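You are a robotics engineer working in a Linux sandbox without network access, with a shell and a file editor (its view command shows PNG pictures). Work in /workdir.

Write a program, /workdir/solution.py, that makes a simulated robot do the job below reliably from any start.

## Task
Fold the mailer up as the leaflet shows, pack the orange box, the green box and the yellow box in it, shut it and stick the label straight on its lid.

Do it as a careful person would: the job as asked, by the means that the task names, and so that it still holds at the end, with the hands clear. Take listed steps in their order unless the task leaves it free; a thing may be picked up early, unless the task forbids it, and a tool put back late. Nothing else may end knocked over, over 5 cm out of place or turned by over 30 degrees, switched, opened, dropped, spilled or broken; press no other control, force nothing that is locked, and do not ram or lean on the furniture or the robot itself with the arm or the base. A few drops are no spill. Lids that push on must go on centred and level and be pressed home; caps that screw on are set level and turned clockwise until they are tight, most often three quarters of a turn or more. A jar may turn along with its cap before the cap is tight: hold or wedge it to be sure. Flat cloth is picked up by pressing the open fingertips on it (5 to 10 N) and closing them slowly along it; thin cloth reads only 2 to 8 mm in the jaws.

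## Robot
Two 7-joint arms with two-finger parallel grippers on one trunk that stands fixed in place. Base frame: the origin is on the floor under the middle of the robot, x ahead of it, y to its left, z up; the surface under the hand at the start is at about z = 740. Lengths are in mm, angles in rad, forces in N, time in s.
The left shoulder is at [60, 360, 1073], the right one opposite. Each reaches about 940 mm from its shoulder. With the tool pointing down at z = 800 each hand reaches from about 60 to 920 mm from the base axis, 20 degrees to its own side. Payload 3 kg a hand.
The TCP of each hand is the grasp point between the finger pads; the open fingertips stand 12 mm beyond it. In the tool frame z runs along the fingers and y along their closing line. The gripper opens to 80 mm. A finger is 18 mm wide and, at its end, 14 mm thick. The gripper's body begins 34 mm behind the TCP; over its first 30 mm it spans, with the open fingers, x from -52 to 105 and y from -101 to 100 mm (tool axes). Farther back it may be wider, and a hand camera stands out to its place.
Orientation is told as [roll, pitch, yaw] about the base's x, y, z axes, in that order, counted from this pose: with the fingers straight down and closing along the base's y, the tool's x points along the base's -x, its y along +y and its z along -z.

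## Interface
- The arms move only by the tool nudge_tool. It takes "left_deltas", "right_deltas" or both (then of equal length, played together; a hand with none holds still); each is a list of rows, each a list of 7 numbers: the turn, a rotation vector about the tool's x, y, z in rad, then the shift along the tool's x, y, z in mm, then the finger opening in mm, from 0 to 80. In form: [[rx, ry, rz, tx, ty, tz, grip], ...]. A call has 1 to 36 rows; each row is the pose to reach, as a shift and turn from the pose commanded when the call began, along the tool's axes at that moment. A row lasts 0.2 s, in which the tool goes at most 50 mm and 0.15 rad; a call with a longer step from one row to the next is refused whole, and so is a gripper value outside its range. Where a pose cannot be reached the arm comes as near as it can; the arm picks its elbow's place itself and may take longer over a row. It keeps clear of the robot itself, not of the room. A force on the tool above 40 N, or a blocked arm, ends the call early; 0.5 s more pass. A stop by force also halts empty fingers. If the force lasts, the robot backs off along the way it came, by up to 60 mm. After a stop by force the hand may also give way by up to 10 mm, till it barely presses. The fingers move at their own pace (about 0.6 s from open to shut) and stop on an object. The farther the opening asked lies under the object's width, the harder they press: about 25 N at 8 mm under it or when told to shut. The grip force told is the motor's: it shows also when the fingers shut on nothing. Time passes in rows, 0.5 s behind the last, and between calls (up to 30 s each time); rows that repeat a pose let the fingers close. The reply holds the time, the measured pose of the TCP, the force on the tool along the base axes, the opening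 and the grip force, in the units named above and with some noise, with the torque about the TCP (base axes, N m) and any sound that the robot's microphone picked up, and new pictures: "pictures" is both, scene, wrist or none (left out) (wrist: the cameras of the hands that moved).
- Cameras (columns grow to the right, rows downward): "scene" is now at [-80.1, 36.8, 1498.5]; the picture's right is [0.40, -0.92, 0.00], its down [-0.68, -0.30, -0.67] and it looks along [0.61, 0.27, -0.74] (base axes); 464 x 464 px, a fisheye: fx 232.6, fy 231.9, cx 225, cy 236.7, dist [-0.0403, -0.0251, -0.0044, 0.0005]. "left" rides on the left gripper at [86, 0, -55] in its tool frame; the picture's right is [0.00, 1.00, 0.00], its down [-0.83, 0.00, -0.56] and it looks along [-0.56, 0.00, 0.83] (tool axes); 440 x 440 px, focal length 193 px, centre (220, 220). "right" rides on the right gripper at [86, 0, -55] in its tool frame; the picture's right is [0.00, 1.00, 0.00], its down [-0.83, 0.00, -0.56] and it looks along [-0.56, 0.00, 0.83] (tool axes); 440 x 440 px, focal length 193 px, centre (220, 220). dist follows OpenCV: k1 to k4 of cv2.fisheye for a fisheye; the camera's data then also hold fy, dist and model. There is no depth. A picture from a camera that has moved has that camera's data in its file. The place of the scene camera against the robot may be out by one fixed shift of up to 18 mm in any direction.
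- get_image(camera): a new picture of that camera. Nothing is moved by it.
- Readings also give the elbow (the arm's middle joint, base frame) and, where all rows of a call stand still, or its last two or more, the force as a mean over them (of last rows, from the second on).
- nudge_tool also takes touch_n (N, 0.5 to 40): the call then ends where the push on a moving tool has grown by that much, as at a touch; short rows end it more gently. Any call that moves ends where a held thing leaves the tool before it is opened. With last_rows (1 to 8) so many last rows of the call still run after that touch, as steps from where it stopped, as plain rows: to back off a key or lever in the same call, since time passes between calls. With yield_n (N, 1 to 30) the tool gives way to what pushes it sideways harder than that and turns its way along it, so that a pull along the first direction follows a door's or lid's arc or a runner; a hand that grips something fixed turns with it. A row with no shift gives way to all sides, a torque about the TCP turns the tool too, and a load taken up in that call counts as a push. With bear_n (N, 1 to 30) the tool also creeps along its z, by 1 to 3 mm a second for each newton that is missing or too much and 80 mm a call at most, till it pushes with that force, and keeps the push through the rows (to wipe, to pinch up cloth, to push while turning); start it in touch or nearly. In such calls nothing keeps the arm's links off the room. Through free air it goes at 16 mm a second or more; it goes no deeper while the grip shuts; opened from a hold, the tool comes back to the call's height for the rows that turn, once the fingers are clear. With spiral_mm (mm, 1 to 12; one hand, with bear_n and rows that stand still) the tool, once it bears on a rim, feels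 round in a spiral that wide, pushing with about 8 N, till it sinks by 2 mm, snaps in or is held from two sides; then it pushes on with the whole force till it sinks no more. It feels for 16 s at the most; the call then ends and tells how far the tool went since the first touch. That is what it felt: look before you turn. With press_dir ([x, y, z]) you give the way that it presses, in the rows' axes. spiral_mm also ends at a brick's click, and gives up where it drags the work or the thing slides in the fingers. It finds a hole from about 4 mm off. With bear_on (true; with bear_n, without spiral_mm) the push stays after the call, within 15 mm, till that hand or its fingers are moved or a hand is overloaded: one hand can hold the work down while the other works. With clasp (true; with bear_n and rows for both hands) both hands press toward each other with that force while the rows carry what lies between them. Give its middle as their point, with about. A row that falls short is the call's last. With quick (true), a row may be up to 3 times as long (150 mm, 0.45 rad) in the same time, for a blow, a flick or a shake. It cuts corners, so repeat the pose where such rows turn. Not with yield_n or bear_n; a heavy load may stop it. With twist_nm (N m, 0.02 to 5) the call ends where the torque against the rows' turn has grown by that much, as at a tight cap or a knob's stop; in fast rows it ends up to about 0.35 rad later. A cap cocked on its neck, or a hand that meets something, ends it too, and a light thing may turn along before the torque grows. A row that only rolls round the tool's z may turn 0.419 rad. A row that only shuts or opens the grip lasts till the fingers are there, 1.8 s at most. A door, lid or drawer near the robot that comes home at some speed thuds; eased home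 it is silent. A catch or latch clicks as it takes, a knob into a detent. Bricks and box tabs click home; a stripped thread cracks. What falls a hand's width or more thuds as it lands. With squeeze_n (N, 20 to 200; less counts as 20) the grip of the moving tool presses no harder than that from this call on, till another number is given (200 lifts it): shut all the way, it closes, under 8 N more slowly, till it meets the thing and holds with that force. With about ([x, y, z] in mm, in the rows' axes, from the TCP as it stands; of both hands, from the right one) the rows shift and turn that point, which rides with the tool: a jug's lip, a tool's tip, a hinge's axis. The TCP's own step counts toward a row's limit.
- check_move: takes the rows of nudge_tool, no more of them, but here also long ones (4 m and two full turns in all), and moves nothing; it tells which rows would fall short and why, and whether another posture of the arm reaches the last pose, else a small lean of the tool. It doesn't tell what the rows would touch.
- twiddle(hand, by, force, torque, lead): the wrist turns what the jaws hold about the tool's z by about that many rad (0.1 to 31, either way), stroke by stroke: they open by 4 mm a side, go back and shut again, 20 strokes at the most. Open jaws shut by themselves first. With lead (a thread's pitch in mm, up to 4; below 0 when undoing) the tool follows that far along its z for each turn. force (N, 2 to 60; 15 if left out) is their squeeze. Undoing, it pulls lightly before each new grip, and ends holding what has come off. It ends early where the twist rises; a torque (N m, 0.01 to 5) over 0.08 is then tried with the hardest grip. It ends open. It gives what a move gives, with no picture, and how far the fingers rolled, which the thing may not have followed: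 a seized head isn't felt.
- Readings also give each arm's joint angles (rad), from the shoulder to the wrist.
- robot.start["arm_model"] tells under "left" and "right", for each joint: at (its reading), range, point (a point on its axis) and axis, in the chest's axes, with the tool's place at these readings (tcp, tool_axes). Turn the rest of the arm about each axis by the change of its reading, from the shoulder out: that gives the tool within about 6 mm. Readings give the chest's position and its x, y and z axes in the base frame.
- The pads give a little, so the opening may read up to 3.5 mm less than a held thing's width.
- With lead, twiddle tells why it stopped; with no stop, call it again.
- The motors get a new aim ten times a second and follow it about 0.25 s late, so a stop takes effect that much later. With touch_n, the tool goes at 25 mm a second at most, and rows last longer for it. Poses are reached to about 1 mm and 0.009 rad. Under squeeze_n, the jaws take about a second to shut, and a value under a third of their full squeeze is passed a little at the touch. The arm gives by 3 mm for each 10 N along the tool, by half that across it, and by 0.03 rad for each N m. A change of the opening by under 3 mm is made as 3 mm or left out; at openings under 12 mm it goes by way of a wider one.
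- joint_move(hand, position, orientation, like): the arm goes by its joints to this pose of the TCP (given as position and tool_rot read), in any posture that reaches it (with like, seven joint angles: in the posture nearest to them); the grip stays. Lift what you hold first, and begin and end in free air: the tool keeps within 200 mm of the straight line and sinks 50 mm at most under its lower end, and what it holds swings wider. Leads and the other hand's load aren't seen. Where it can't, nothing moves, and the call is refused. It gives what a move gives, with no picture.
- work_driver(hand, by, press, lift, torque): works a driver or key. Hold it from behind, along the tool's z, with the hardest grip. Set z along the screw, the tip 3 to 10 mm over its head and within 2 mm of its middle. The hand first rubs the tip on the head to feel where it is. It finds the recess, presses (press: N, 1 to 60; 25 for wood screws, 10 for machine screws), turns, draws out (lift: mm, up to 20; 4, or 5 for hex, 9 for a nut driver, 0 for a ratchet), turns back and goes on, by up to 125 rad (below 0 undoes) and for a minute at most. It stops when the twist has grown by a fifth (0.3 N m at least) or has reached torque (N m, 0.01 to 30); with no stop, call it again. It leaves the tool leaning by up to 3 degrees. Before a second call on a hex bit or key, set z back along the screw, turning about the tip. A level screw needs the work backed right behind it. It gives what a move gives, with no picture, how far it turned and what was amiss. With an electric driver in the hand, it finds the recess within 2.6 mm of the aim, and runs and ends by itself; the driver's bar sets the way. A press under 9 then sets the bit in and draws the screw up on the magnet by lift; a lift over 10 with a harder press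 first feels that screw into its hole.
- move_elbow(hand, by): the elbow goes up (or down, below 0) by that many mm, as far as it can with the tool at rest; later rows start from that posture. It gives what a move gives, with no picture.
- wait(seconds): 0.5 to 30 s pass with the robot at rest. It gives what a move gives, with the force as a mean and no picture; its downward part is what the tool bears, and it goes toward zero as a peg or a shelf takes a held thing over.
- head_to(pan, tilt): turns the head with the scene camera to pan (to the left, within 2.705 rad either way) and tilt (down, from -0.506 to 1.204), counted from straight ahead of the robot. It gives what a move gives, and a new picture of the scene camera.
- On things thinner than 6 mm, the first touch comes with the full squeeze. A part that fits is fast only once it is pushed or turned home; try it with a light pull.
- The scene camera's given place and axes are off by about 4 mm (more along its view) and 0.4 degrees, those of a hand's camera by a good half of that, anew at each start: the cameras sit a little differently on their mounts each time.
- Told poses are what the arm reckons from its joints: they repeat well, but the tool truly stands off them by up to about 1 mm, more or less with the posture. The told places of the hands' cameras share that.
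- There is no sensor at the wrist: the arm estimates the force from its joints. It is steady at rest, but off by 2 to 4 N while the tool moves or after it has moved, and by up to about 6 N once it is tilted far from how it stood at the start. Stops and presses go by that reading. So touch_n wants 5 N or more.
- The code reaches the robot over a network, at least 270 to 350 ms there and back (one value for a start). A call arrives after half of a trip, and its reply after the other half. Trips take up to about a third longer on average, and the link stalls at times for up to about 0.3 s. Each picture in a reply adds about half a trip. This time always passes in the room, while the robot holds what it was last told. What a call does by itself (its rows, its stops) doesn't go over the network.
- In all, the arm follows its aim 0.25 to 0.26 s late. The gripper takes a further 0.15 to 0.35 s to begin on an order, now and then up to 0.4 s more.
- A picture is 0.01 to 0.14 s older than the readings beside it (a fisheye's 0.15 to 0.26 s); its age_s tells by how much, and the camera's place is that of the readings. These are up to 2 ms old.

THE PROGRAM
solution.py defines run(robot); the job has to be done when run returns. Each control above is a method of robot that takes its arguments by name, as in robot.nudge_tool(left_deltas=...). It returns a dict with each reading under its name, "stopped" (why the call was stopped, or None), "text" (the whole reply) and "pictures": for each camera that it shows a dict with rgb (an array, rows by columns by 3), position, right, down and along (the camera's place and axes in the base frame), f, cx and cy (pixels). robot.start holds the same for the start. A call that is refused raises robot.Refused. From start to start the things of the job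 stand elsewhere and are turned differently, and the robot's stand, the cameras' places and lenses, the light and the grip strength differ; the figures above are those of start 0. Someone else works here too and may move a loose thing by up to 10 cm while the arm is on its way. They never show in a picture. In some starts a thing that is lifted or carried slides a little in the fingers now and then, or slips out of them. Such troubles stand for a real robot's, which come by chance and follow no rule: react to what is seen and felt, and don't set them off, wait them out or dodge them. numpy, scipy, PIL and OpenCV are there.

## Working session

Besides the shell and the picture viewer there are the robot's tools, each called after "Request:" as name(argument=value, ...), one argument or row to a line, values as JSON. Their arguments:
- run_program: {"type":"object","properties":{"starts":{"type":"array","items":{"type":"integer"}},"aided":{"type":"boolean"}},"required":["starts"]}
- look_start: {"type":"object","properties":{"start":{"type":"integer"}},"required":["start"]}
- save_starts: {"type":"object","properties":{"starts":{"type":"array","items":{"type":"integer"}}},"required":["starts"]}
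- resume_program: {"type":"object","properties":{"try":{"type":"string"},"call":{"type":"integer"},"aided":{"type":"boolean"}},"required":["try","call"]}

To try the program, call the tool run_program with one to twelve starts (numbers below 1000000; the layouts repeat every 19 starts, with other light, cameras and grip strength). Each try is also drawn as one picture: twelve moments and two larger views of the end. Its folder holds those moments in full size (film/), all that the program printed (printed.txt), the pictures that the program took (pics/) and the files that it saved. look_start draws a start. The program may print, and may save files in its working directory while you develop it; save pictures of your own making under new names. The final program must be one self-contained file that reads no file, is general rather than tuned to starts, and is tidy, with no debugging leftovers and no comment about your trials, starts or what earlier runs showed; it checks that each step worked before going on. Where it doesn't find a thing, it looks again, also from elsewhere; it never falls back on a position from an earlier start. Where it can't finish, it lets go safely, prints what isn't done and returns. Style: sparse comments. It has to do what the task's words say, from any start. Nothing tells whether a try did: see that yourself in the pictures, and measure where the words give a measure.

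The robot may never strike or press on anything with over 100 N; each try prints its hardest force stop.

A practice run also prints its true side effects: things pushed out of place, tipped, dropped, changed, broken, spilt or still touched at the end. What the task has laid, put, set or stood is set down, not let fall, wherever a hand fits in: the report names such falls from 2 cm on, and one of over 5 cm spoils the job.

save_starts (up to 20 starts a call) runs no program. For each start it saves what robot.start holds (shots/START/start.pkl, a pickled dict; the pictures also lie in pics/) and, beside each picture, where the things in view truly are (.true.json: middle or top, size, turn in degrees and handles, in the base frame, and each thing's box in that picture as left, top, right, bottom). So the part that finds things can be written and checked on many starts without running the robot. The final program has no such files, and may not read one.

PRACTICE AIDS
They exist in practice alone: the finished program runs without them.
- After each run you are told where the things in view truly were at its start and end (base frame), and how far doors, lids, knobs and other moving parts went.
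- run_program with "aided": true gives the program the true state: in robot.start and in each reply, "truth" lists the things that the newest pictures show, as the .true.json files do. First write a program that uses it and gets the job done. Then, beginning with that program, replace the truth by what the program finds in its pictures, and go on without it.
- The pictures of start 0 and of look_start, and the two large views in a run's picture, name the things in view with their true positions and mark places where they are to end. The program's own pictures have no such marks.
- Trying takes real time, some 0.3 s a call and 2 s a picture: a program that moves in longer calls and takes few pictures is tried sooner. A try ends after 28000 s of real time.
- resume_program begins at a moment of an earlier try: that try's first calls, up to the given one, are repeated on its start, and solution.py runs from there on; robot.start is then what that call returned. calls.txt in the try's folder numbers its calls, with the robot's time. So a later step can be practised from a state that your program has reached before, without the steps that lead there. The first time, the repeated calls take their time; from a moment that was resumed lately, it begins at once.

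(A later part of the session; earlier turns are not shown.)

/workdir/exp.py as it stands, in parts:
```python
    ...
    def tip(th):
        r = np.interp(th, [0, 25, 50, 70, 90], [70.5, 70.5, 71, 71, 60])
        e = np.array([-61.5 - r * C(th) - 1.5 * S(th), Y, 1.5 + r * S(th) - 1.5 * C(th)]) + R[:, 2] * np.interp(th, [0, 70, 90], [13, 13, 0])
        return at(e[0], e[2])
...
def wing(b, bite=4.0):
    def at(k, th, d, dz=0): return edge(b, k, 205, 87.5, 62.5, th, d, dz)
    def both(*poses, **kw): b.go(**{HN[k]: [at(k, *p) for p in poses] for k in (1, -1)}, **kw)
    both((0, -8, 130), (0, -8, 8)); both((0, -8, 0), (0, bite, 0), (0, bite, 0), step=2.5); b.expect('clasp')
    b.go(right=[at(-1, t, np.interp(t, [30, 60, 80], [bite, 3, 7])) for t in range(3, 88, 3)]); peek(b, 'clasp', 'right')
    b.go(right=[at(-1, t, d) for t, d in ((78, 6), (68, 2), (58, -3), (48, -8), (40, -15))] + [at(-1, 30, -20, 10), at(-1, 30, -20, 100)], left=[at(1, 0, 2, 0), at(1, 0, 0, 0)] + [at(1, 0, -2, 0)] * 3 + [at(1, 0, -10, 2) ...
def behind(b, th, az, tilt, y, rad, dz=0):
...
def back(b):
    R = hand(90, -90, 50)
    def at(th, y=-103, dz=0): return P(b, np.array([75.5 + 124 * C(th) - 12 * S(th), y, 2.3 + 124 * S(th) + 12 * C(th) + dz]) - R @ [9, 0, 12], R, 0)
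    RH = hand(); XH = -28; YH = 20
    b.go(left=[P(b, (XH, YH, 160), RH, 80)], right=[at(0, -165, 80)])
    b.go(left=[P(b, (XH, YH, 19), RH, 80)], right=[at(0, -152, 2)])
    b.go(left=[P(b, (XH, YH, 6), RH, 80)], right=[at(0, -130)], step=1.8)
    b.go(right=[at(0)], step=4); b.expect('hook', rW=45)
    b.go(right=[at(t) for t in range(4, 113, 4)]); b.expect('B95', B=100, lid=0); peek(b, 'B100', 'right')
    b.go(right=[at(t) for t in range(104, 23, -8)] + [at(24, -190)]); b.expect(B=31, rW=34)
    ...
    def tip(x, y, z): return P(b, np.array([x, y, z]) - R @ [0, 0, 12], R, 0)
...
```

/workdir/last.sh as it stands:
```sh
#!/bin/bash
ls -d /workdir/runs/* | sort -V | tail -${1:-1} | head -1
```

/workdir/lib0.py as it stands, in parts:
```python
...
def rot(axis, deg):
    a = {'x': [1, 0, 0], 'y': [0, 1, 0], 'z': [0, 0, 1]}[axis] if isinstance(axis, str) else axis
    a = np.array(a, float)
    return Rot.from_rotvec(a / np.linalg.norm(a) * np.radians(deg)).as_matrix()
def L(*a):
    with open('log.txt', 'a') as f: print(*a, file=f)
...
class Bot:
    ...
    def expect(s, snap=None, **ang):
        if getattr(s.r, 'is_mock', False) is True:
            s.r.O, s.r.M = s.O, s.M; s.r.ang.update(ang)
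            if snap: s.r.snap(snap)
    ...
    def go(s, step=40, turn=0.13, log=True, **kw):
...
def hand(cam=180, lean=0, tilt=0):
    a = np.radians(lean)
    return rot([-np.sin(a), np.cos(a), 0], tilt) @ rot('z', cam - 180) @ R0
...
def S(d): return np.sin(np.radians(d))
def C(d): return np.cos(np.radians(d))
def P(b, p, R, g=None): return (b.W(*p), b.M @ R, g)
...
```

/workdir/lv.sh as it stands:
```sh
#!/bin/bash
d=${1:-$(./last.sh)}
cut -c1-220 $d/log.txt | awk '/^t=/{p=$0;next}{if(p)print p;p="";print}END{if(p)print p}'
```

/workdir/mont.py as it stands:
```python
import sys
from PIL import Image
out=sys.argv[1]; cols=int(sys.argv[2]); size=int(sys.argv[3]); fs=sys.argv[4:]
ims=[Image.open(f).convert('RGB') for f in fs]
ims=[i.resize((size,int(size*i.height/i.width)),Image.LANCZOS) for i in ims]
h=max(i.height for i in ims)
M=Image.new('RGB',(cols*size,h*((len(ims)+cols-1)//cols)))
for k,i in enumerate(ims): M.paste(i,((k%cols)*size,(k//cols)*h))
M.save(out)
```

Request:
resume_program(
  try="018_start0",
  call=14,
  aided=true,
)

```text
start 0: the program crashed; ended at 77 s after 9 calls; force stops 1, the hardest at 40 N; side effects: sk box is still touched; picture: runs/029_start0/film.png
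truly, at the start (base frame, mm): mailer middle [523.0, 65.0, 741.0], turned -95.0 degrees; orange box middle [584.0, -273.0, 756.0], turned -84.0 degrees; mailer inside top [527.0, 64.0, 743.0], turned -95.0 degrees; green box middle [668.0, -269.0, 756.0], turned -91.0 degrees; yellow box middle [752.0, -264.0, 756.0], turned -85.0 degrees; label middle [661.0, 444.0, 815.0], turned -91.0 degrees; mailer left back ear middle [629.0, 179.0, 741.0], turned to 0.0 degrees (shut 90.0, open 0.0); mailer left outer wall middle [534.0, 199.0, 741.0], turned to 0.0 degrees (shut 90.0, open 0.0); mailer left wall top middle [537.0, 239.0, 741.0], turned to 0.0 degrees (shut 90.0, open 0.0); mailer left inner wall middle [540.0, 278.0, 741.0], turned to 0.0 degrees (shut 90.0, open 0.0); mailer left lid wing middle [726.0, 163.0, 741.0], turned to 0.0 degrees (shut 90.0, open 0.0); mailer right inner wall middle [506.0, -149.0, 741.0], turned to 0.0 degrees (shut 90.0, open 0.0); mailer back wall middle [621.0, 57.0, 741.0], turned to -0.0 degrees (shut 90.0, open 0.0); service kit board middle [669.0, -268.0, 744.0], turned -87.0 degrees; mailer left front ear middle [437.0, 195.0, 741.0], turned to -0.0 degrees (shut 90.0, open 0.0); mailer right wall top middle [509.0, -110.0, 741.0], turned to 0.0 degrees (shut 90.0, open 0.0)
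truly, at the end (base frame, mm): mailer middle [502.0, 65.0, 741.0], turned -89.0 degrees; orange box middle [584.0, -273.0, 756.0], turned -84.0 degrees; green box middle [668.0, -269.0, 756.0], turned -91.0 degrees; yellow box middle [752.0, -264.0, 756.0], turned -85.0 degrees; label middle [661.0, 444.0, 815.0], turned -91.0 degrees; mailer right lid wing middle [698.0, -43.0, 757.0], turned to 33.7 degrees (shut 90.0, open 0.0); mailer front wall middle [441.0, 64.0, 778.0], turned to 90.3 degrees (shut 90.0, open 0.0); mailer right back ear middle [600.0, -57.0, 742.0], turned to 0.1 degrees (shut 90.0, open 0.0); mailer left front ear middle [428.0, 184.0, 777.0], turned to -26.2 degrees (shut 90.0, open 0.0); mailer left outer wall middle [501.0, 200.0, 742.0], turned to 0.3 degrees (shut 90.0, open 0.0); mailer back wall middle [600.0, 66.0, 742.0], turned to 0.0 degrees (shut 90.0, open 0.0); mailer lid middle [697.0, 67.0, 742.0], turned to -0.0 degrees (shut 90.0, open 0.0); mailer right front ear middle [430.0, -55.0, 777.0], turned to -26.2 degrees (shut 90.0, open 0.0); mailer left wall top middle [501.0, 240.0, 742.0], turned to 1.1 degrees (shut 90.0, open 0.0); mailer right outer wall middle [504.0, -70.0, 742.0], turned to 0.3 degrees (shut 90.0, open 0.0); mailer tuck flap middle [789.0, 68.0, 742.0], turned to 0.0 degrees (shut 90.0, open 0.0)
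truly, parts that move: mailer left back ear turns from 90 (shut) to 0 (open) degrees: 0 at the start, 0 to 1.4 on the way, 1.3 at the end; mailer left outer wall turns from 90 (shut) to 0 (open) degrees: 0 at the start, 0 to 4.7 on the way, 0.3 at the end; mailer left wall top turns from 90 (shut) to 0 (open) degrees: 0 at the start, 0 to 2.2 on the way, 1.1 at the end; mailer left inner wall turns from 90 (shut) to 0 (open) degrees: 0 at the start, 0 to 1.9 on the way, 1.9 at the end; mailer left lid wing turns from 90 (shut) to 0 (open) degrees: 0 at the start, 0 to 1 on the way, 0.3 at the end; mailer right inner wall turns from 90 (shut) to 0 (open) degrees: 0 at the start, 0 to 0 on the way, -0 at the end; mailer back wall turns from 90 (shut) to 0 (open) degrees: -0 at the start, -0 to -0 on the way, 0 at the end; mailer left front ear turns from 90 (shut) to 0 (open) degrees: -0 at the start, -26.2 to -0 on the way, -26.2 at the end
Traceback (most recent call last):
  File "solution.py", line 261, in run
    wing(b); back(b); back2(b)
             ~~~~^^^
  File "solution.py", line 182, in back
    b.go(right=[at(0)], step=4); b.expect('hook', rW=45)
    ~~~~^^^^^^^^^^^^^^^^^^^^^^^
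  File "solution.py", line 71, in go
    if s.last['stopped'] and 'passed its limit' in s.last['stopped']: raise RuntimeError(s.last['stopped'])
                                                                      ^^^^^^^^^^^^^^^^^^^^^^^^^^^^^^^^^^^^^
RuntimeError: stopped in row 5 (right hand): the force on the tool passed its limit at 40 N (the readings are from after the stop); the commanded pose is now the measured one
```

```bash
cd /workdir && ./lv.sh
```

```text
t=62 l(204,156,12) e(-0.7,1.5,0.5) F(0,3,-0) w0 r(206,-106,64) e(0.5,-1.8,-0.5) F(2,-4,0) w0  
    clasp M=([501.0, 66.0, 765.0], -90.0, 9) lI=1.9 lO=4.7 lT=2.2 rW=63.6
t=76 l(-29,20,15) e(-1.0,0.2,8.8) F(1,-1,1) w80 r(199,-133,15) e(0.0,0.0,0.0) F(3,0,0) w0 stopped in row 5 (right hand): the force on the tool passed its limit  ['stops so far: 1, the hardest at 40 N']
```

```bash
cd /workdir && cat > t1.py <<'E'

def run(robot):
    b = Bot(robot)
    b.O = np.array([501.5, 66.3, 740.])
    R = hand(90, -90, 50)
    def at(th, y=-103, dz=0): return P(b, np.array([75.5 + 118 * C(th) - 12 * S(th), y, 2.3 + 118 * S(th) + 12 * C(th) + dz]) - R @ [9, 0, 12], R, 0)
    RH = hand(); XH = -28; YH = 20
    b.go(left=[P(b, (XH, YH, 6), RH, 80)], right=[at(0, -130)], step=1.8)
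    for y in range(-127, -104, 3):
        b.go(right=[at(0, y)], step=4, pictures='wrist'); L(b.last['right_wrist_torque'], b.last['right_joint angles'], b.last['right_elbow'])
E
cat lib0.py t1.py > solution.py
```

```text
(no output)
```

Request:
resume_program(
  try="028_start0",
  call=21,
  aided=true,
)

```text
start 0: the program ran to its end; ended at 85 s after 9 calls; force stops 0; side effects: sk box is still touched; sk box right dust is still touched; picture: runs/030_start0/film.png
truly, at the start (base frame, mm): mailer middle [523.0, 65.0, 741.0], turned -95.0 degrees; orange box middle [584.0, -273.0, 756.0], turned -84.0 degrees; mailer inside top [527.0, 64.0, 743.0], turned -95.0 degrees; green box middle [668.0, -269.0, 756.0], turned -91.0 degrees; yellow box middle [752.0, -264.0, 756.0], turned -85.0 degrees; label middle [661.0, 444.0, 815.0], turned -91.0 degrees; mailer left back ear middle [629.0, 179.0, 741.0], turned to 0.0 degrees (shut 90.0, open 0.0); mailer left outer wall middle [534.0, 199.0, 741.0], turned to 0.0 degrees (shut 90.0, open 0.0); mailer left wall top middle [537.0, 239.0, 741.0], turned to 0.0 degrees (shut 90.0, open 0.0); mailer left inner wall middle [540.0, 278.0, 741.0], turned to 0.0 degrees (shut 90.0, open 0.0); mailer left lid wing middle [726.0, 163.0, 741.0], turned to 0.0 degrees (shut 90.0, open 0.0); mailer right inner wall middle [506.0, -149.0, 741.0], turned to 0.0 degrees (shut 90.0, open 0.0); mailer back wall middle [621.0, 57.0, 741.0], turned to -0.0 degrees (shut 90.0, open 0.0); service kit board middle [669.0, -268.0, 744.0], turned -87.0 degrees; mailer left front ear middle [437.0, 195.0, 741.0], turned to -0.0 degrees (shut 90.0, open 0.0); mailer right wall top middle [509.0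, -110.0, 741.0], turned to 0.0 degrees (shut 90.0, open 0.0)
truly, at the end (base frame, mm): mailer middle [502.0, 65.0, 741.0], turned -90.0 degrees; orange box middle [584.0, -273.0, 756.0], turned -84.0 degrees; green box middle [668.0, -269.0, 756.0], turned -91.0 degrees; yellow box middle [752.0, -264.0, 756.0], turned -85.0 degrees; label middle [661.0, 444.0, 815.0], turned -91.0 degrees; mailer right lid wing middle [696.0, -43.0, 759.0], turned to 39.9 degrees (shut 90.0, open 0.0); mailer front wall middle [440.0, 66.0, 778.0], turned to 90.4 degrees (shut 90.0, open 0.0); mailer right back ear middle [598.0, -57.0, 742.0], turned to 0.0 degrees (shut 90.0, open 0.0); mailer left front ear middle [428.0, 185.0, 777.0], turned to -26.2 degrees (shut 90.0, open 0.0); mailer left outer wall middle [502.0, 200.0, 741.0], turned to 0.0 degrees (shut 90.0, open 0.0); mailer lid middle [696.0, 65.0, 742.0], turned to -0.0 degrees (shut 90.0, open 0.0); mailer back wall middle [600.0, 65.0, 742.0], turned to 0.1 degrees (shut 90.0, open 0.0); mailer right front ear middle [428.0, -54.0, 777.0], turned to -26.2 degrees (shut 90.0, open 0.0); mailer tuck flap middle [789.0, 65.0, 742.0], turned to 0.1 degrees (shut 90.0, open 0.0); mailer left wall top middle [502.0, 240.0, 742.0], turned to 0.0 degrees (shut 90.0, open 0.0); mailer right outer wall middle [502.0, -70.0, 741.0], turned to 0.0 degrees (shut 90.0, open 0.0)
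truly, parts that move: mailer left back ear turns from 90 (shut) to 0 (open) degrees: 0 at the start, 0 to 0 on the way, 0 at the end; mailer left outer wall turns from 90 (shut) to 0 (open) degrees: 0 at the start, 0 to 0 on the way, 0 at the end; mailer left wall top turns from 90 (shut) to 0 (open) degrees: 0 at the start, 0 to 0 on the way, 0 at the end; mailer left inner wall turns from 90 (shut) to 0 (open) degrees: 0 at the start, 0 to 0 on the way, 0 at the end; mailer left lid wing turns from 90 (shut) to 0 (open) degrees: 0 at the start, 0 to 0 on the way, 0 at the end; mailer right inner wall turns from 90 (shut) to 0 (open) degrees: 0 at the start, 0 to 0 on the way, 0 at the end; mailer back wall turns from 90 (shut) to 0 (open) degrees: -0 at the start, -0 to 0.1 on the way, 0.1 at the end; mailer left front ear turns from 90 (shut) to 0 (open) degrees: -0 at the start, -26.2 to -0 on the way, -26.2 at the end
```

```bash
cd /workdir && cut -c1-250 $(./last.sh)/log.txt
```

```text
t=74 l(-28,20,15) e(0.0,-0.4,8.6) F(-7,1,23) w80 r(193,-146,15) e(-0.4,-0.7,-0.1) F(2,-0,3) w0  
t=75 l(-28,20,15) e(0.1,-0.4,8.6) F(-7,1,22) w80 r(193,-143,15) e(-0.6,-0.9,-0.1) F(1,-3,4) w0  
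     F=90.4 M=([501.0, 65.0, 741.0], -90.0, 0) lFE=-26.2 rFE=-26.2 rW=27.7
[-0.08, 0.34, 0.25] [0.113, 0.935, 0.208, 1.606, 1.14, 0.761, 0.869] [359.1, -309.0, 1195.1]
t=76 l(-28,20,15) e(0.1,-0.4,8.6) F(-6,1,22) w80 r(193,-141,15) e(-0.5,-2.0,-0.0) F(-1,-9,9) w0  
     F=90.4 M=([501.0, 65.0, 741.0], -90.0, 0) lFE=-26.2 rFE=-26.2 rW=28.9
[-0.21, 0.11, 0.0] [0.115, 0.937, 0.208, 1.602, 1.14, 0.759, 0.873] [359.2, -307.9, 1194.7]
t=78 l(-28,20,15) e(0.2,-0.5,8.6) F(-8,1,24) w80 r(193,-137,15) e(-0.3,-1.4,-0.2) F(2,-4,4) w0  
     F=90.4 M=([502.0, 65.0, 741.0], -90.0, 0) lFE=-26.2 rFE=-26.2 rW=31.3
[-0.05, 0.22, 0.13] [0.12, 0.941, 0.209, 1.597, 1.14, 0.756, 0.876] [359.1, -306.9, 1194.0]
t=79 l(-28,20,15) e(0.2,-0.5,8.6) F(-7,1,23) w80 r(193,-134,15) e(-0.2,-0.9,0.1) F(2,-0,1) w0  
     F=90.4 M=([502.0, 65.0, 741.0], -90.0, 0) lFE=-26.2 rFE=-26.2 rW=33.4
[0.13, 0.31, 0.21] [0.124, 0.944, 0.211, 1.593, 1.14, 0.752, 0.88] [359.0, -305.0, 1193.1]
t=80 l(-28,20,15) e(0.3,-0.5,8.6) F(-7,1,23) w80 r(192,-131,15) e(-1.1,-1.4,0.1) F(3,-1,1) w0  
     F=90.4 M=([502.0, 65.0, 741.0], -90.0, 0) lFE=-26.2 rFE=-26.2 rW=35.0
[0.08, 0.44, 0.31] [0.127, 0.942, 0.213, 1.595, 1.141, 0.749, 0.88] [357.9, -304.0, 1193.0]
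t=82 l(-28,20,15) e(0.3,-0.5,8.6) F(-6,1,23) w80 r(193,-128,15) e(-0.5,-1.5,-0.0) F(3,-2,0) w0  
     F=90.4 M=([502.0, 65.0, 741.0], -90.0, 0) lFE=-26.2 rFE=-26.2 rW=36.8
[0.2, 0.24, 0.32] [0.131, 0.948, 0.215, 1.588, 1.141, 0.747, 0.883] [359.0, -302.9, 1192.1]
t=83 l(-28,20,15) e(0.4,-0.5,8.6) F(-6,1,22) w80 r(193,-125,15) e(-0.4,-1.3,-0.0) F(3,-2,1) w0  
     F=90.4 M=([502.0, 65.0, 741.0], -90.0, 0) lFE=-26.2 rFE=-26.2 rW=38.7
[0.19, 0.26, 0.33] [0.136, 0.949, 0.216, 1.583, 1.141, 0.744, 0.888] [358.9, -301.0, 1191.1]
t=85 l(-28,20,15) e(0.4,-0.5,8.6) F(-6,1,23) w80 r(192,-123,15) e(-1.2,-1.7,0.1) F(1,-1,1) w0  
     F=90.4 M=([502.0, 65.0, 741.0], -90.0, 0) lFE=-26.2 rFE=-26.2 rW=39.9
[0.06, 0.27, 0.23] [0.138, 0.951, 0.218, 1.583, 1.143, 0.74, 0.89] [359.0, -300.0, 1190.9]
```

```bash
cd /workdir
python3 - <<'E'
s=open('exp.py').read()
s=s.replace("b.go(right=[at(-1, t, np.interp(t, [30, 60, 80], [bite, 3, 7])) for t in range(3, 88, 3)])","b.go(right=[at(-1, t, np.interp(t, [30, 70], [bite, 2])) for t in range(3, 61, 3)])")
s=s.replace("[at(-1, t, d) for t, d in ((78, 6), (68, 2), (58, -3), (48, -8), (40, -15))] + [at(-1, 30, -20, 10), at(-1, 30, -20, 100)]","[at(-1, t, -4, -3) for t in range(54, 15, -8)] + [at(-1, 20, -15, 0), at(-1, 20, -15, 100)]").replace("b.expect(rW=42)","b.expect(rW=27)")
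s=s.replace("75.5 + 124 * C(th) - 12 * S(th), y, 2.3 + 124 * S(th)","75.5 + 121 * C(th) - 12 * S(th), y, 2.3 + 121 * S(th)")
s=s.replace("right=[at(0, -130)], step=1.8)\n    b.go(right=[at(0)], step=4)","right=[at(0, -134)], step=1.8)\n    b.go(right=[at(0, -130, 10), at(0, -120, 30), at(4)], step=5, pictures='wrist')")
s=s.replace("[at(t) for t in range(4, 113, 4)]","[at(t) for t in range(8, 113, 4)]")
open('exp.py','w').write(s)
E
cat lib0.py exp.py > solution.py
```

```text
(no output)
```

Request:
resume_program(
  try="028_start0",
  call=14,
  aided=true,
)

```text
start 0: the program ran to its end; ended at 260 s after 63 calls; force stops 0; side effects: none; picture: runs/031_start0/film.png
truly, at the start (base frame, mm): mailer middle [523.0, 65.0, 741.0], turned -95.0 degrees; orange box middle [584.0, -273.0, 756.0], turned -84.0 degrees; mailer inside top [527.0, 64.0, 743.0], turned -95.0 degrees; green box middle [668.0, -269.0, 756.0], turned -91.0 degrees; yellow box middle [752.0, -264.0, 756.0], turned -85.0 degrees; label middle [661.0, 444.0, 815.0], turned -91.0 degrees; mailer left back ear middle [629.0, 179.0, 741.0], turned to 0.0 degrees (shut 90.0, open 0.0); mailer left outer wall middle [534.0, 199.0, 741.0], turned to 0.0 degrees (shut 90.0, open 0.0); mailer left wall top middle [537.0, 239.0, 741.0], turned to 0.0 degrees (shut 90.0, open 0.0); mailer left inner wall middle [540.0, 278.0, 741.0], turned to 0.0 degrees (shut 90.0, open 0.0); mailer left lid wing middle [726.0, 163.0, 741.0], turned to 0.0 degrees (shut 90.0, open 0.0); mailer right inner wall middle [506.0, -149.0, 741.0], turned to 0.0 degrees (shut 90.0, open 0.0); mailer back wall middle [621.0, 57.0, 741.0], turned to -0.0 degrees (shut 90.0, open 0.0);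 service kit board middle [669.0, -268.0, 744.0], turned -87.0 degrees; mailer left front ear middle [437.0, 195.0, 741.0], turned to -0.0 degrees (shut 90.0, open 0.0); mailer right wall top middle [509.0, -110.0, 741.0], turned to 0.0 degrees (shut 90.0, open 0.0)
truly, at the end (base frame, mm): mailer middle [508.0, 67.0, 741.0], turned -89.0 degrees; orange box middle [584.0, -273.0, 756.0], turned -84.0 degrees; mailer inside top [512.0, 67.0, 743.0], turned -89.0 degrees; green box middle [668.0, -269.0, 756.0], turned -91.0 degrees; yellow box middle [752.0, -264.0, 756.0], turned -85.0 degrees; label middle [661.0, 444.0, 815.0], turned -91.0 degrees; mailer right lid wing middle [575.0, -42.0, 875.0], turned to 32.1 degrees (shut 90.0, open 0.0); mailer left lid wing middle [586.0, 183.0, 873.0], turned to 1.4 degrees (shut 90.0, open 0.0); mailer left wall top middle [507.0, 212.0, 801.0], turned to 34.8 degrees (shut 90.0, open 0.0); mailer left inner wall middle [507.0, 181.0, 822.0], turned to 66.5 degrees (shut 90.0, open 0.0); mailer right inner wall middle [511.0, -147.0, 742.0], turned to 0.5 degrees (shut 90.0, open 0.0); mailer right wall top middle [511.0, -108.0, 742.0], turned to -0.5 degrees (shut 90.0, open 0.0); mailer left outer wall middle [507.0, 189.0, 770.0], turned to 50.5 degrees (shut 90.0, open 0.0); mailer right back ear middle [550.0, -35.0, 780.0], turned to 73.0 degrees (shut 90.0, open 0.0); mailer left front ear middle [471.0, 164.0, 778.0], turned to 84.5 degrees (shut 90.0, open 0.0); label feeder middle [687.0, 444.0, 777.0], turned -91.0 degrees
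truly, parts that move: mailer left back ear turns from 90 (shut) to 0 (open) degrees: 0 at the start, -18.5 to 138.7 on the way, 80.4 at the end; mailer left outer wall turns from 90 (shut) to 0 (open) degrees: 0 at the start, -3.5 to 90.3 on the way, 50.5 at the end; mailer left wall top turns from 90 (shut) to 0 (open) degrees: 0 at the start, -0.9 to 64.5 on the way, 34.8 at the end; mailer left inner wall turns from 90 (shut) to 0 (open) degrees: 0 at the start, 0 to 119.2 on the way, 66.5 at the end; mailer left lid wing turns from 90 (shut) to 0 (open) degrees: 0 at the start, 0 to 1.4 on the way, 1.4 at the end; mailer right inner wall turns from 90 (shut) to 0 (open) degrees: 0 at the start, 0 to 1.1 on the way, 0.5 at the end; mailer back wall turns from 90 (shut) to 0 (open) degrees: -0 at the start, -0 to 144.3 on the way, 82 at the end; mailer left front ear turns from 90 (shut) to 0 (open) degrees: -0 at the start, -26.3 to 145.1 on the way, 84.5 at the end
```

```bash
cd /workdir && ./lv.sh
```

```text
t=60 l(204,160,13) e(-0.9,4.7,1.0) F(0,9,0) w0 r(207,-134,64) e(1.6,-3.0,2.9) F(1,-5,6) w0  
    clasp M=([502.0, 65.0, 742.0], -90.0, 0) rW=57.9
t=76 l(-28,20,15) e(-0.3,-0.4,8.8) F(-4,3,23) w80 r(195,-119,23) e(-0.2,-1.1,-0.4) F(3,-2,-1) w0  
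     F=90.4 M=([502.0, 66.0, 741.0], -90.0, 0) lFE=-26.2 rFE=-26.2 rW=52.0
t=83 l(-28,20,15) e(0.0,-0.4,8.8) F(-2,4,22) w80 r(20,-118,112) e(0.6,-0.4,1.3) F(5,0,0) w0  
    B100 B=100.5 F=90.4 M=([502.0, 66.0, 741.0], -90.0, 0) lFE=-26.2 rFE=-26.2 rW=67.8
t=107 l(-0,186,17) e(-0.2,0.1,9.4) F(-3,-1,25) w80 r(6,-75,68) e(3.1,-0.3,5.1) F(9,2,10) w0  
    B B=144.3 M=([501.0, 66.0, 741.0], -90.0, 0) lBE=-18.5 lid=6.1 rBE=-18.9 rFE=-26.1 rW=26.5
t=127 l(0,186,17) e(0.0,0.1,9.4) F(-3,-1,25) w80 r(78,-129,140) e(0.3,0.2,0.8) F(4,3,-1) w0  
    back B=60.9 M=([502.0, 66.0, 742.0], -90.0, 0) lBE=-6.9 lFE=-26.1 rBE=-7.2 rW=32.1
t=130 l(0,186,17) e(0.0,0.1,9.4) F(-3,-1,25) w80 r(-0,-231,145) e(-0.3,0.6,0.5) F(4,2,-1) w0  
    parked F=83.7 M=([502.0, 66.0, 742.0], -90.0, 0) lBE=-6.9 lFE=-26.1 rBE=-7.2 rFE=-26.1 rW=32.1
t=162 l(-1,290,171) e(-0.9,-0.5,0.9) F(2,-1,-2) w80 r(1,-270,160) e(1.1,-0.1,0.5) F(2,0,-1) w50  
frame [506.   68.3 740. ] 1.1
     M=([506.0, 68.0, 743.0], -89.0, 1) lBE=-6.9 lFE=-25.4 lO=-2.9 rBE=73.1 rW=32.1
t=213 l(120,241,141) e(-0.1,0.2,0.3) F(2,-2,-1) w0 r(2,-186,17) e(2.1,-0.7,9.9) F(-3,-2,24) w80  
    up B=84.5 F=91.5 M=([508.0, 68.0, 742.0], -89.0, 1) lBE=79.8 lO=-1.9 rBE=73.0 rW=32.1
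t=229 l(-0,226,69) e(-0.0,2.0,0.2) F(2,4,-1) w0 r(3,-188,17) e(2.8,-2.1,9.8) F(-2,-4,24) w80  
     B=84.4 F=91.5 M=([508.0, 66.0, 741.0], -89.0, 0) lBE=79.8 lFE=83.7 lI=26.9 lO=2.6 lT=26.8 rBE=73.0 rFE=91.5 rW=32.1
t=234 l(-6,164,93) e(-0.7,0.6,0.6) F(2,5,0) w0 r(3,-187,17) e(3.2,-1.8,9.8) F(-2,-3,25) w80  
     B=84.2 F=89.0 M=([510.0, 67.0, 741.0], -89.0, 0) lBE=79.8 lFE=83.9 lI=35.4 lO=34.7 lT=38.9 rBE=73.0 rFE=91.4 rW=32.1
t=237 l(-6,143,74) e(-0.6,1.0,0.8) F(3,2,2) w70 r(3,-187,17) e(3.2,-1.8,9.9) F(-1,-3,24) w80  
     B=81.0 F=87.2 M=([510.0, 67.0, 741.0], -89.0, 0) lBE=83.1 lFE=86.3 lI=33.9 lO=62.1 lT=44.9 rBE=73.0 rFE=91.4 rW=32.1
t=241 l(-6,89,81) e(-0.7,0.5,0.4) F(2,0,1) w42 r(3,-187,17) e(3.2,-1.8,9.9) F(-1,-2,24) w80  
     M=([510.0, 67.0, 741.0], -89.0, 0) lBE=90.9 lFE=89.5 lI=32.0 lO=89.0 lT=62.1 rBE=73.0 rFE=91.4
t=244 l(-5,80,46) e(-0.1,0.2,0.1) F(3,0,1) w42 r(3,-187,17) e(3.2,-1.8,9.9) F(0,-3,24) w80  
     B=80.4 F=87.0 M=([510.0, 67.0, 741.0], -89.0, 0) lBE=89.2 lFE=89.4 lI=80.7 lO=88.5 lT=64.5 rBE=73.0 rW=32.1
t=247 l(-6,92,46) e(-0.6,-2.1,-0.2) F(4,-5,-2) w16 r(3,-186,17) e(3.2,-0.7,9.9) F(-0,-2,24) w80  
     B=81.1 F=87.0 M=([510.0, 68.0, 743.0], -89.0, 1) lBE=89.6 lFE=89.5 lI=111.0 lO=89.6 lT=59.9 rBE=73.0 rO=-2.2 rW=32.1
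t=250 l(-6,95,45) e(-0.7,-0.3,-0.7) F(1,-2,-1) w9 r(3,-186,17) e(3.2,-0.6,9.9) F(0,-1,24) w80  
     B=81.9 F=87.0 M=([510.0, 68.0, 742.0], -89.0, 0) lBE=90.0 lFE=89.9 lI=119.2 lO=90.3 lT=60.4 rBE=73.0 rW=32.1
t=253 l(-6,95,121) e(-1.4,0.2,-0.7) F(2,0,-2) w40 r(3,-186,17) e(3.2,-0.6,9.9) F(0,-1,24) w80  
     B=82.0 F=87.0 M=([510.0, 68.0, 742.0], -89.0, 0) lBE=80.5 lFE=84.5 lI=66.6 lO=50.6 lT=34.9 rBE=73.0 rFE=91.4
t=259 l(-1,300,260) e(-0.7,-0.3,-0.4) F(1,-0,0) w40 r(1,-300,261) e(0.9,0.1,0.7) F(-2,1,-1) w80  
frame [508.2  66.8 740. ] 0.9
     M=([508.0, 67.0, 741.0], -89.0, 0) lBE=80.4 lFE=84.5 lI=66.5 lO=50.5 lT=34.8 rBE=73.0 rW=32.1
```

```bash
cd /workdir && tail -16 runs/031_start0/calls.txt; ls runs/031_start0/pics/*.png | tail -14; python3 mont.py v/m.png 4 400 $(ls runs/031_start0/pics/*left.png | tail -8)
```

```text
62 211.3 s nudge_tool
63 212.7 s nudge_tool
64 213.1 s get_image
65 220.7 s nudge_tool
66 223.8 s nudge_tool
67 228.8 s nudge_tool
68 233.9 s nudge_tool
69 237.4 s nudge_tool
70 240.9 s nudge_tool
71 244.0 s nudge_tool
72 247.2 s nudge_tool
73 249.7 s nudge_tool
74 252.6 s nudge_tool
75 254.7 s nudge_tool
76 258.8 s nudge_tool
77 259.2 s get_image
runs/031_start0/pics/050_right.png
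runs/031_start0/pics/054_left.png
runs/031_start0/pics/056_left.png
runs/031_start0/pics/071_scene.png
runs/031_start0/pics/090_scene.png
runs/031_start0/pics/093_left.png
runs/031_start0/pics/095_left.png
runs/031_start0/pics/096_left.png
runs/031_start0/pics/097_left.png
runs/031_start0/pics/099_left.png
runs/031_start0/pics/100_left.png
runs/031_start0/pics/101_left.png
runs/031_start0/pics/102_left.png
runs/031_start0/pics/106_scene.png
```

View /workdir/v/m.png

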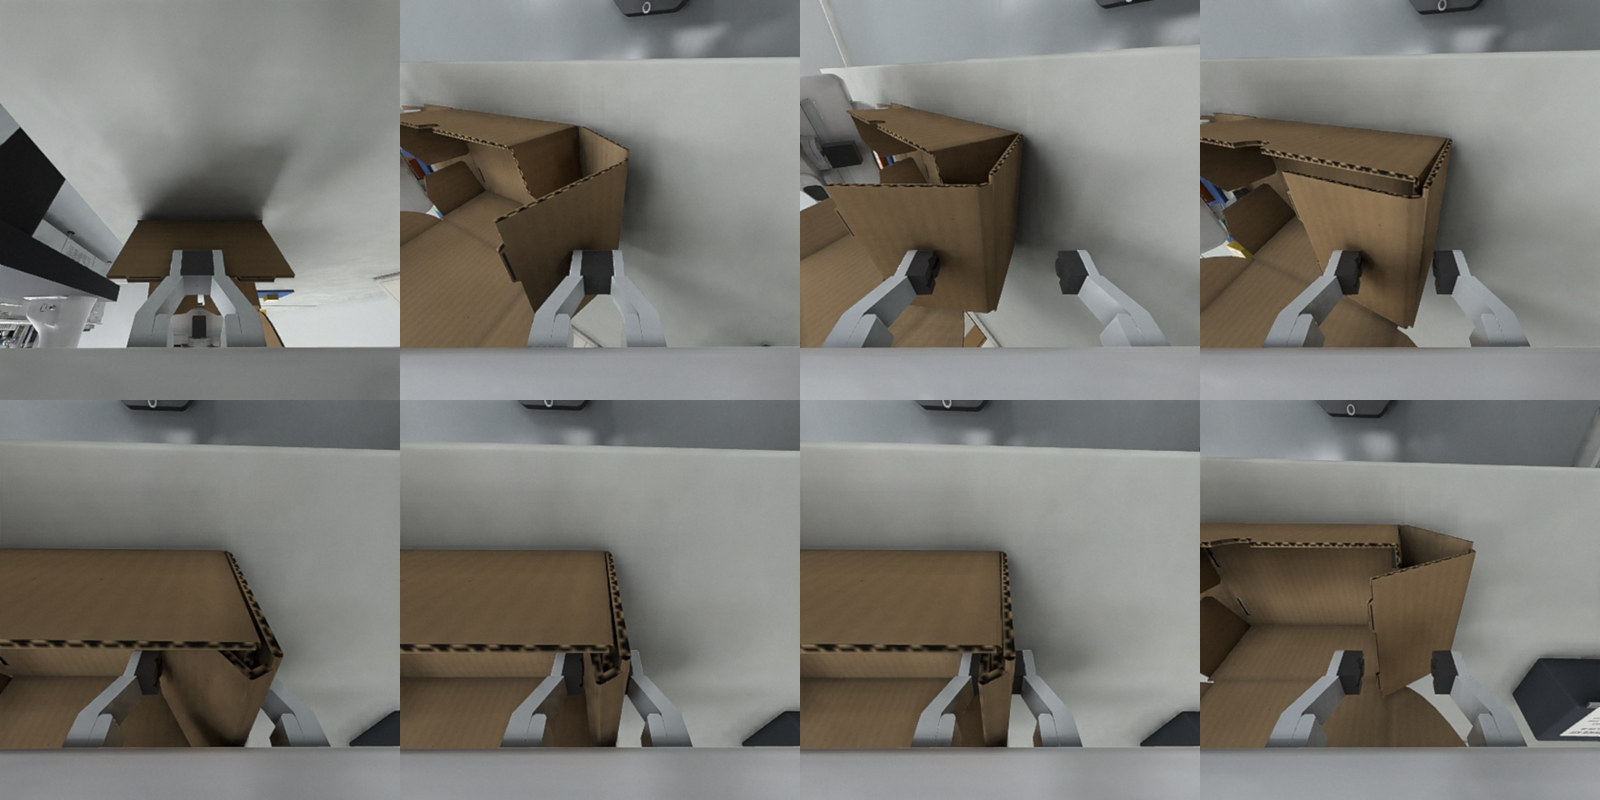

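```bash
cd /workdir && cat > t1.py <<'E'

def run(robot):
    b = Bot(robot); b.grip['left'] = 0
    b.O = np.array([506, 68.3, 740.]); b.M = rot('z', 1.1); k = 1
    def straddle(z, tilt, g, gap=1):
        R = hand(180, 90 * k, tilt)
        return P(b, np.array([-5, k * (100 + gap), z]) - R @ [0, k * g / 2, 12], R, g)
    for z in (32, 30, 28, 26, 24, 22):
        b.go(left=[straddle(z, 0, 0, -5)], step=1, pictures='wrist')
    b.go(left=[straddle(34, 0, 0, -5)], step=4, pictures='wrist')
    b.go(left=[straddle(34, 0, 40, 15)] * 3 + [straddle(110, 0, 40, 15)], step=20, pictures='wrist')
E
cat lib0.py t1.py > solution.py
```

```text
(no output)
```

Request:
resume_program(
  try="031_start0",
  call=73,
  aided=true,
)

```text
start 0: the program ran to its end; ended at 264 s after 8 calls; force stops 0; side effects: sk box right inner is still touched; picture: runs/032_start0/film.png
truly, at the start (base frame, mm): mailer middle [523.0, 65.0, 741.0], turned -95.0 degrees; orange box middle [584.0, -273.0, 756.0], turned -84.0 degrees; mailer inside top [527.0, 64.0, 743.0], turned -95.0 degrees; green box middle [668.0, -269.0, 756.0], turned -91.0 degrees; yellow box middle [752.0, -264.0, 756.0], turned -85.0 degrees; label middle [661.0, 444.0, 815.0], turned -91.0 degrees; mailer left back ear middle [629.0, 179.0, 741.0], turned to 0.0 degrees (shut 90.0, open 0.0); mailer left outer wall middle [534.0, 199.0, 741.0], turned to 0.0 degrees (shut 90.0, open 0.0); mailer left wall top middle [537.0, 239.0, 741.0], turned to 0.0 degrees (shut 90.0, open 0.0); mailer left inner wall middle [540.0, 278.0, 741.0], turned to 0.0 degrees (shut 90.0, open 0.0); mailer left lid wing middle [726.0, 163.0, 741.0], turned to 0.0 degrees (shut 90.0, open 0.0);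 mailer right inner wall middle [506.0, -149.0, 741.0], turned to 0.0 degrees (shut 90.0, open 0.0); mailer back wall middle [621.0, 57.0, 741.0], turned to -0.0 degrees (shut 90.0, open 0.0); service kit board middle [669.0, -268.0, 744.0], turned -87.0 degrees; mailer left front ear middle [437.0, 195.0, 741.0], turned to -0.0 degrees (shut 90.0, open 0.0); mailer right wall top middle [509.0, -110.0, 741.0], turned to 0.0 degrees (shut 90.0, open 0.0)
truly, at the end (base frame, mm): mailer middle [510.0, 68.0, 742.0], turned -89.0 degrees; mailer inside top [514.0, 68.0, 743.0], turned -89.0 degrees; label middle [661.0, 444.0, 815.0], turned -91.0 degrees; mailer right wall top middle [512.0, -107.0, 741.0], turned to -0.9 degrees (shut 90.0, open 0.0); mailer right inner wall middle [513.0, -146.0, 741.0], turned to 0.9 degrees (shut 90.0, open 0.0); mailer left inner wall middle [509.0, 179.0, 819.0], turned to 71.3 degrees (shut 90.0, open 0.0); mailer right outer wall middle [512.0, -67.0, 741.0], turned to -0.0 degrees (shut 90.0, open 0.0); mailer left wall top middle [508.0, 212.0, 802.0], turned to 34.9 degrees (shut 90.0, open 0.0); mailer left front ear middle [473.0, 165.0, 778.0], turned to 84.6 degrees (shut 90.0, open 0.0); mailer left lid wing middle [587.0, 183.0, 873.0], turned to 1.4 degrees (shut 90.0, open 0.0); mailer right back ear middle [551.0, -34.0, 780.0], turned to 73.0 degrees (shut 90.0, open 0.0); mailer left back ear middle [548.0, 168.0, 780.0], turned to 81.0 degrees (shut 90.0, open 0.0); mailer left outer wall middle [509.0, 189.0, 770.0], turned to 51.3 degrees (shut 90.0, open 0.0); mailer right front ear middle [476.0, -27.0, 778.0], turned to 91.4 degrees (shut 90.0, open 0.0); mailer lid middle [589.0, 69.0, 873.0], turned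 to 0.1 degrees (shut 90.0, open 0.0); mailer front wall middle [447.0, 67.0, 778.0], turned to 87.0 degrees (shut 90.0, open 0.0)
truly, parts that move: mailer left back ear turns from 90 (shut) to 0 (open) degrees: 0 at the start, -18.5 to 138.7 on the way, 81 at the end; mailer left outer wall turns from 90 (shut) to 0 (open) degrees: 0 at the start, -3.5 to 90.3 on the way, 51.3 at the end; mailer left wall top turns from 90 (shut) to 0 (open) degrees: 0 at the start, -0.9 to 64.5 on the way, 34.9 at the end; mailer left inner wall turns from 90 (shut) to 0 (open) degrees: 0 at the start, 0 to 119.2 on the way, 71.3 at the end; mailer left lid wing turns from 90 (shut) to 0 (open) degrees: 0 at the start, 0 to 1.4 on the way, 1.4 at the end; mailer right inner wall turns from 90 (shut) to 0 (open) degrees: 0 at the start, 0 to 1.1 on the way, 0.9 at the end; mailer back wall turns from 90 (shut) to 0 (open) degrees: -0 at the start, -0 to 144.3 on the way, 82.4 at the end; mailer left front ear turns from 90 (shut) to 0 (open) degrees: -0 at the start, -26.3 to 145.1 on the way, 84.6 at the end
```

```bash
cd /workdir && ./lv.sh
```

```text
t=251 l(-5,95,45) e(-0.5,-0.2,1.2) F(0,-2,1) w9 r(3,-186,18) e(0.0,0.0,0.0) F(0,-1,24) w80  
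     B=82.0 F=87.0 M=([510.0, 68.0, 742.0], -89.0, 0) lFE=90.0 lI=119.2 lO=90.3 lT=60.5 rBE=73.0 rFE=91.4
t=253 l(-5,95,45) e(-0.4,-0.2,3.2) F(-1,-1,7) w9 r(3,-186,18) e(0.0,0.0,0.0) F(1,-1,23) w80  
     B=82.1 F=87.0 M=([510.0, 68.0, 742.0], -89.0, 0) lFE=90.0 lI=119.2 lO=90.3 lT=60.5 rBE=73.0 rFE=91.4
t=254 l(-5,95,45) e(-0.4,-0.2,5.2) F(-2,-3,13) w9 r(3,-186,18) e(0.1,-0.0,0.0) F(1,-1,23) w80  
     B=82.1 F=87.0 M=([510.0, 68.0, 742.0], -89.0, 0) lFE=89.9 lI=119.2 lO=90.3 lT=60.5 rBE=73.0 rFE=91.4
t=256 l(-5,95,45) e(-0.3,-0.2,7.2) F(-3,-2,18) w9 r(3,-186,18) e(0.1,-0.0,0.0) F(1,-1,23) w80  
     B=82.2 F=87.0 M=([510.0, 68.0, 742.0], -89.0, 0) lFE=90.0 lI=119.1 lO=90.3 lT=60.5 rBE=73.0 rFE=91.4
t=257 l(-5,95,45) e(-0.1,-0.2,9.1) F(-5,-1,24) w9 r(3,-186,18) e(0.1,-0.0,0.0) F(1,-1,23) w80  
     B=82.2 F=87.0 M=([510.0, 68.0, 742.0], -89.0, 0) lFE=90.0 lI=118.9 lO=90.3 lT=60.8 rBE=73.0 rFE=91.4
t=259 l(-5,95,44) e(0.2,0.0,10.5) F(-6,-1,28) w9 r(3,-186,18) e(0.1,-0.0,0.0) F(2,-1,22) w80  
     B=82.3 F=87.0 M=([510.0, 68.0, 742.0], -89.0, 0) lFE=89.9 lI=118.5 lO=90.3 lT=61.2 rBE=73.0 rFE=91.4
t=260 l(-5,95,46) e(0.3,-0.2,-0.3) F(3,-3,-1) w9 r(3,-186,18) e(0.1,0.1,0.0) F(0,-1,23) w80  
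     B=82.4 F=87.0 M=([510.0, 68.0, 743.0], -89.0, 0) lFE=89.9 lI=118.3 lO=90.3 lT=61.4 rBE=73.0 rFE=91.4
t=263 l(-5,96,122) e(-0.1,0.5,0.4) F(-1,1,-1) w40 r(3,-186,18) e(0.1,0.2,0.0) F(1,-1,23) w80  
     M=([510.0, 68.0, 742.0], -89.0, 0) lFE=84.6 lI=71.3 lO=51.3 lT=34.9 rBE=73.0 rFE=91.4
```

```bash
cd /workdir && cat > t1.py <<'E'

def run(robot):
    b = Bot(robot); b.grip['left'] = 14
    b.O = np.array([506, 68.3, 740.]); b.M = rot('z', 1.1); k = 1
    def straddle(z, tilt, g, gap=1):
        R = hand(180, 90 * k, tilt)
        return P(b, np.array([-5, k * (100 + gap), z]) - R @ [0, k * g / 2, 12], R, g)
    for z in (32, 30, 28, 26, 24):
        b.go(left=[straddle(z, 0, 14, 2)], step=1, pictures='wrist')
    b.go(left=[straddle(24, 0, 0, -5)] * 3, step=4, pictures='wrist')
    b.go(left=[straddle(34, 0, 40, 15)] * 3 + [straddle(110, 0, 40, 15)], step=20, pictures='wrist')
E
cat lib0.py t1.py > solution.py
```

```text
(no output)
```

Request:
resume_program(
  try="031_start0",
  call=72,
  aided=true,
)

```text
start 0: the program ran to its end; ended at 261 s after 7 calls; force stops 0; side effects: sk box right inner is still touched; picture: runs/033_start0/film.png
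truly, at the start (base frame, mm): mailer middle [523.0, 65.0, 741.0], turned -95.0 degrees; orange box middle [584.0, -273.0, 756.0], turned -84.0 degrees; mailer inside top [527.0, 64.0, 743.0], turned -95.0 degrees; green box middle [668.0, -269.0, 756.0], turned -91.0 degrees; yellow box middle [752.0, -264.0, 756.0], turned -85.0 degrees; label middle [661.0, 444.0, 815.0], turned -91.0 degrees; mailer left back ear middle [629.0, 179.0, 741.0], turned to 0.0 degrees (shut 90.0, open 0.0); mailer left outer wall middle [534.0, 199.0, 741.0], turned to 0.0 degrees (shut 90.0, open 0.0); mailer left wall top middle [537.0, 239.0, 741.0], turned to 0.0 degrees (shut 90.0, open 0.0); mailer left inner wall middle [540.0, 278.0, 741.0], turned to 0.0 degrees (shut 90.0, open 0.0); mailer left lid wing middle [726.0, 163.0, 741.0], turned to 0.0 degrees (shut 90.0, open 0.0); mailer right inner wall middle [506.0, -149.0, 741.0], turned to 0.0 degrees (shut 90.0, open 0.0); mailer back wall middle [621.0, 57.0, 741.0], turned to -0.0 degrees (shut 90.0, open 0.0); service kit board middle [669.0, -268.0, 744.0], turned -87.0 degrees; mailer left front ear middle [437.0, 195.0, 741.0], turned to -0.0 degrees (shut 90.0, open 0.0); mailer right wall top middle [509.0, -110.0, 741.0], turned to 0.0 degrees (shut 90.0, open 0.0)
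truly, at the end (base frame, mm): mailer middle [511.0, 73.0, 742.0], turned -89.0 degrees; mailer inside top [515.0, 73.0, 743.0], turned -89.0 degrees; label middle [661.0, 444.0, 815.0], turned -91.0 degrees; mailer right wall top middle [514.0, -102.0, 741.0], turned to 0.1 degrees (shut 90.0, open 0.0); mailer right inner wall middle [514.0, -141.0, 741.0], turned to 0.1 degrees (shut 90.0, open 0.0); mailer left inner wall middle [509.0, 185.0, 820.0], turned to 66.4 degrees (shut 90.0, open 0.0); mailer right outer wall middle [513.0, -62.0, 742.0], turned to -0.2 degrees (shut 90.0, open 0.0); mailer left wall top middle [508.0, 218.0, 802.0], turned to 38.0 degrees (shut 90.0, open 0.0); mailer left front ear middle [473.0, 170.0, 778.0], turned to 84.5 degrees (shut 90.0, open 0.0); mailer left lid wing middle [586.0, 189.0, 874.0], turned to 1.4 degrees (shut 90.0, open 0.0); mailer left back ear middle [548.0, 173.0, 780.0], turned to 81.3 degrees (shut 90.0, open 0.0); mailer left outer wall middle [508.0, 195.0, 770.0], turned to 51.0 degrees (shut 90.0, open 0.0); mailer right back ear middle [552.0, -29.0, 780.0], turned to 72.9 degrees (shut 90.0, open 0.0); mailer right front ear middle [477.0, -22.0, 778.0], turned to 91.2 degrees (shut 90.0, open 0.0); mailer lid middle [588.0, 75.0, 874.0], turned to 0.1 degrees (shut 90.0, open 0.0); mailer front wall middle [447.0, 72.0, 778.0], turned to 87.0 degrees (shut 90.0, open 0.0)
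truly, parts that move: mailer left back ear turns from 90 (shut) to 0 (open) degrees: 0 at the start, -18.5 to 138.7 on the way, 81.3 at the end; mailer left outer wall turns from 90 (shut) to 0 (open) degrees: 0 at the start, -3.5 to 90.1 on the way, 51 at the end; mailer left wall top turns from 90 (shut) to 0 (open) degrees: 0 at the start, -0.9 to 69.2 on the way, 38 at the end; mailer left inner wall turns from 90 (shut) to 0 (open) degrees: 0 at the start, 0 to 115.8 on the way, 66.4 at the end; mailer left lid wing turns from 90 (shut) to 0 (open) degrees: 0 at the start, 0 to 1.4 on the way, 1.4 at the end; mailer right inner wall turns from 90 (shut) to 0 (open) degrees: 0 at the start, 0 to 1.1 on the way, 0.1 at the end; mailer back wall turns from 90 (shut) to 0 (open) degrees: -0 at the start, -0 to 144.3 on the way, 82.9 at the end; mailer left front ear turns from 90 (shut) to 0 (open) degrees: -0 at the start, -26.3 to 145.1 on the way, 84.5 at the end
```

```bash
cd /workdir && ./lv.sh
```

```text
t=250 l(-5,96,45) e(0.0,0.0,0.0) F(3,0,-0) w14 r(3,-186,18) e(-0.2,-0.1,0.5) F(1,-2,2) w80 stopped in row 4 (left hand): the held thing left the tool; the comman 
     B=81.8 F=87.0 M=([510.0, 71.0, 741.0], -89.0, 0) lFE=89.6 lI=115.8 lO=90.0 lT=57.2 rBE=72.9 rFE=91.3
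t=251 l(-5,95,45) e(0.0,0.3,2.8) F(0,2,7) w14 r(3,-186,18) e(-0.1,-0.1,0.4) F(0,-1,2) w80  
     B=82.0 F=87.0 M=([510.0, 71.0, 741.0], -89.0, 0) lFE=89.6 lI=114.7 lO=90.0 lT=57.9 rBE=72.9 rFE=91.3
t=253 l(-5,95,44) e(0.2,0.2,4.5) F(-1,2,12) w15 r(3,-186,18) e(-0.2,-0.1,0.5) F(1,-1,2) w80  
     B=82.2 F=87.0 M=([510.0, 71.0, 741.0], -89.0, 0) lFE=89.6 lI=111.8 lO=89.9 lT=60.8 rBE=72.9 rFE=91.3
t=254 l(-5,95,44) e(0.3,0.1,6.3) F(-2,3,15) w15 r(3,-186,18) e(-0.2,-0.1,0.5) F(1,-1,2) w80  
     B=82.4 F=87.0 M=([510.0, 71.0, 741.0], -89.0, 0) lFE=89.6 lI=109.3 lO=89.8 lT=63.2 rBE=72.9 rFE=91.3
t=256 l(-4,95,44) e(0.5,-0.1,7.9) F(-4,3,22) w16 r(3,-186,18) e(-0.3,-0.1,0.5) F(1,-1,1) w80  
     B=82.6 F=87.0 M=([510.0, 71.0, 741.0], -89.0, 0) lFE=89.6 lI=105.7 lO=89.8 lT=66.7 rBE=72.9 rFE=91.3
t=259 l(-4,96,44) e(1.4,1.1,7.5) F(-0,6,21) w9 r(3,-186,18) e(-0.3,-0.1,0.5) F(0,-1,1) w80  
     B=82.9 F=87.0 M=([511.0, 69.0, 741.0], -89.0, 0) lFE=89.7 lI=110.8 lO=90.1 lT=69.2 rBE=72.9 rFE=91.3
t=261 l(-5,95,121) e(0.2,-0.2,-0.7) F(3,-0,0) w40 r(3,-186,18) e(-0.1,0.0,0.4) F(0,-0,1) w80  
     M=([511.0, 73.0, 742.0], -89.0, 0) lFE=84.5 lI=66.4 lO=51.0 lT=38.0 rBE=72.9 rFE=91.2
```

```bash
cd /workdir && cat > t1.py <<'E'

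def run(robot):
    b = Bot(robot); b.grip['left'] = 42
    b.O = np.array([506, 68.3, 740.]); b.M = rot('z', 1.1); k = 1
    def straddle(z, tilt, g, gap=1):
        R = hand(180, 90 * k, tilt)
        return P(b, np.array([-5, k * (100 + gap), z]) - R @ [0, k * g / 2, 12], R, g)
    for z in (31, 28, 25, 22):
        b.go(left=[straddle(z, 0, 42, 1)], step=1, pictures='wrist')
    for g in (34, 26, 18, 12):
        b.go(left=[straddle(22, 0, g, 1)] * 2, step=1.5, pictures='wrist')
    b.go(left=[straddle(22, 0, 0, -5)] * 3, step=4, pictures='wrist')
    b.go(left=[straddle(34, 0, 40, 15)] * 3 + [straddle(110, 0, 40, 15)], step=20, pictures='wrist')
E
cat lib0.py t1.py > solution.py
```

```text
(no output)
```

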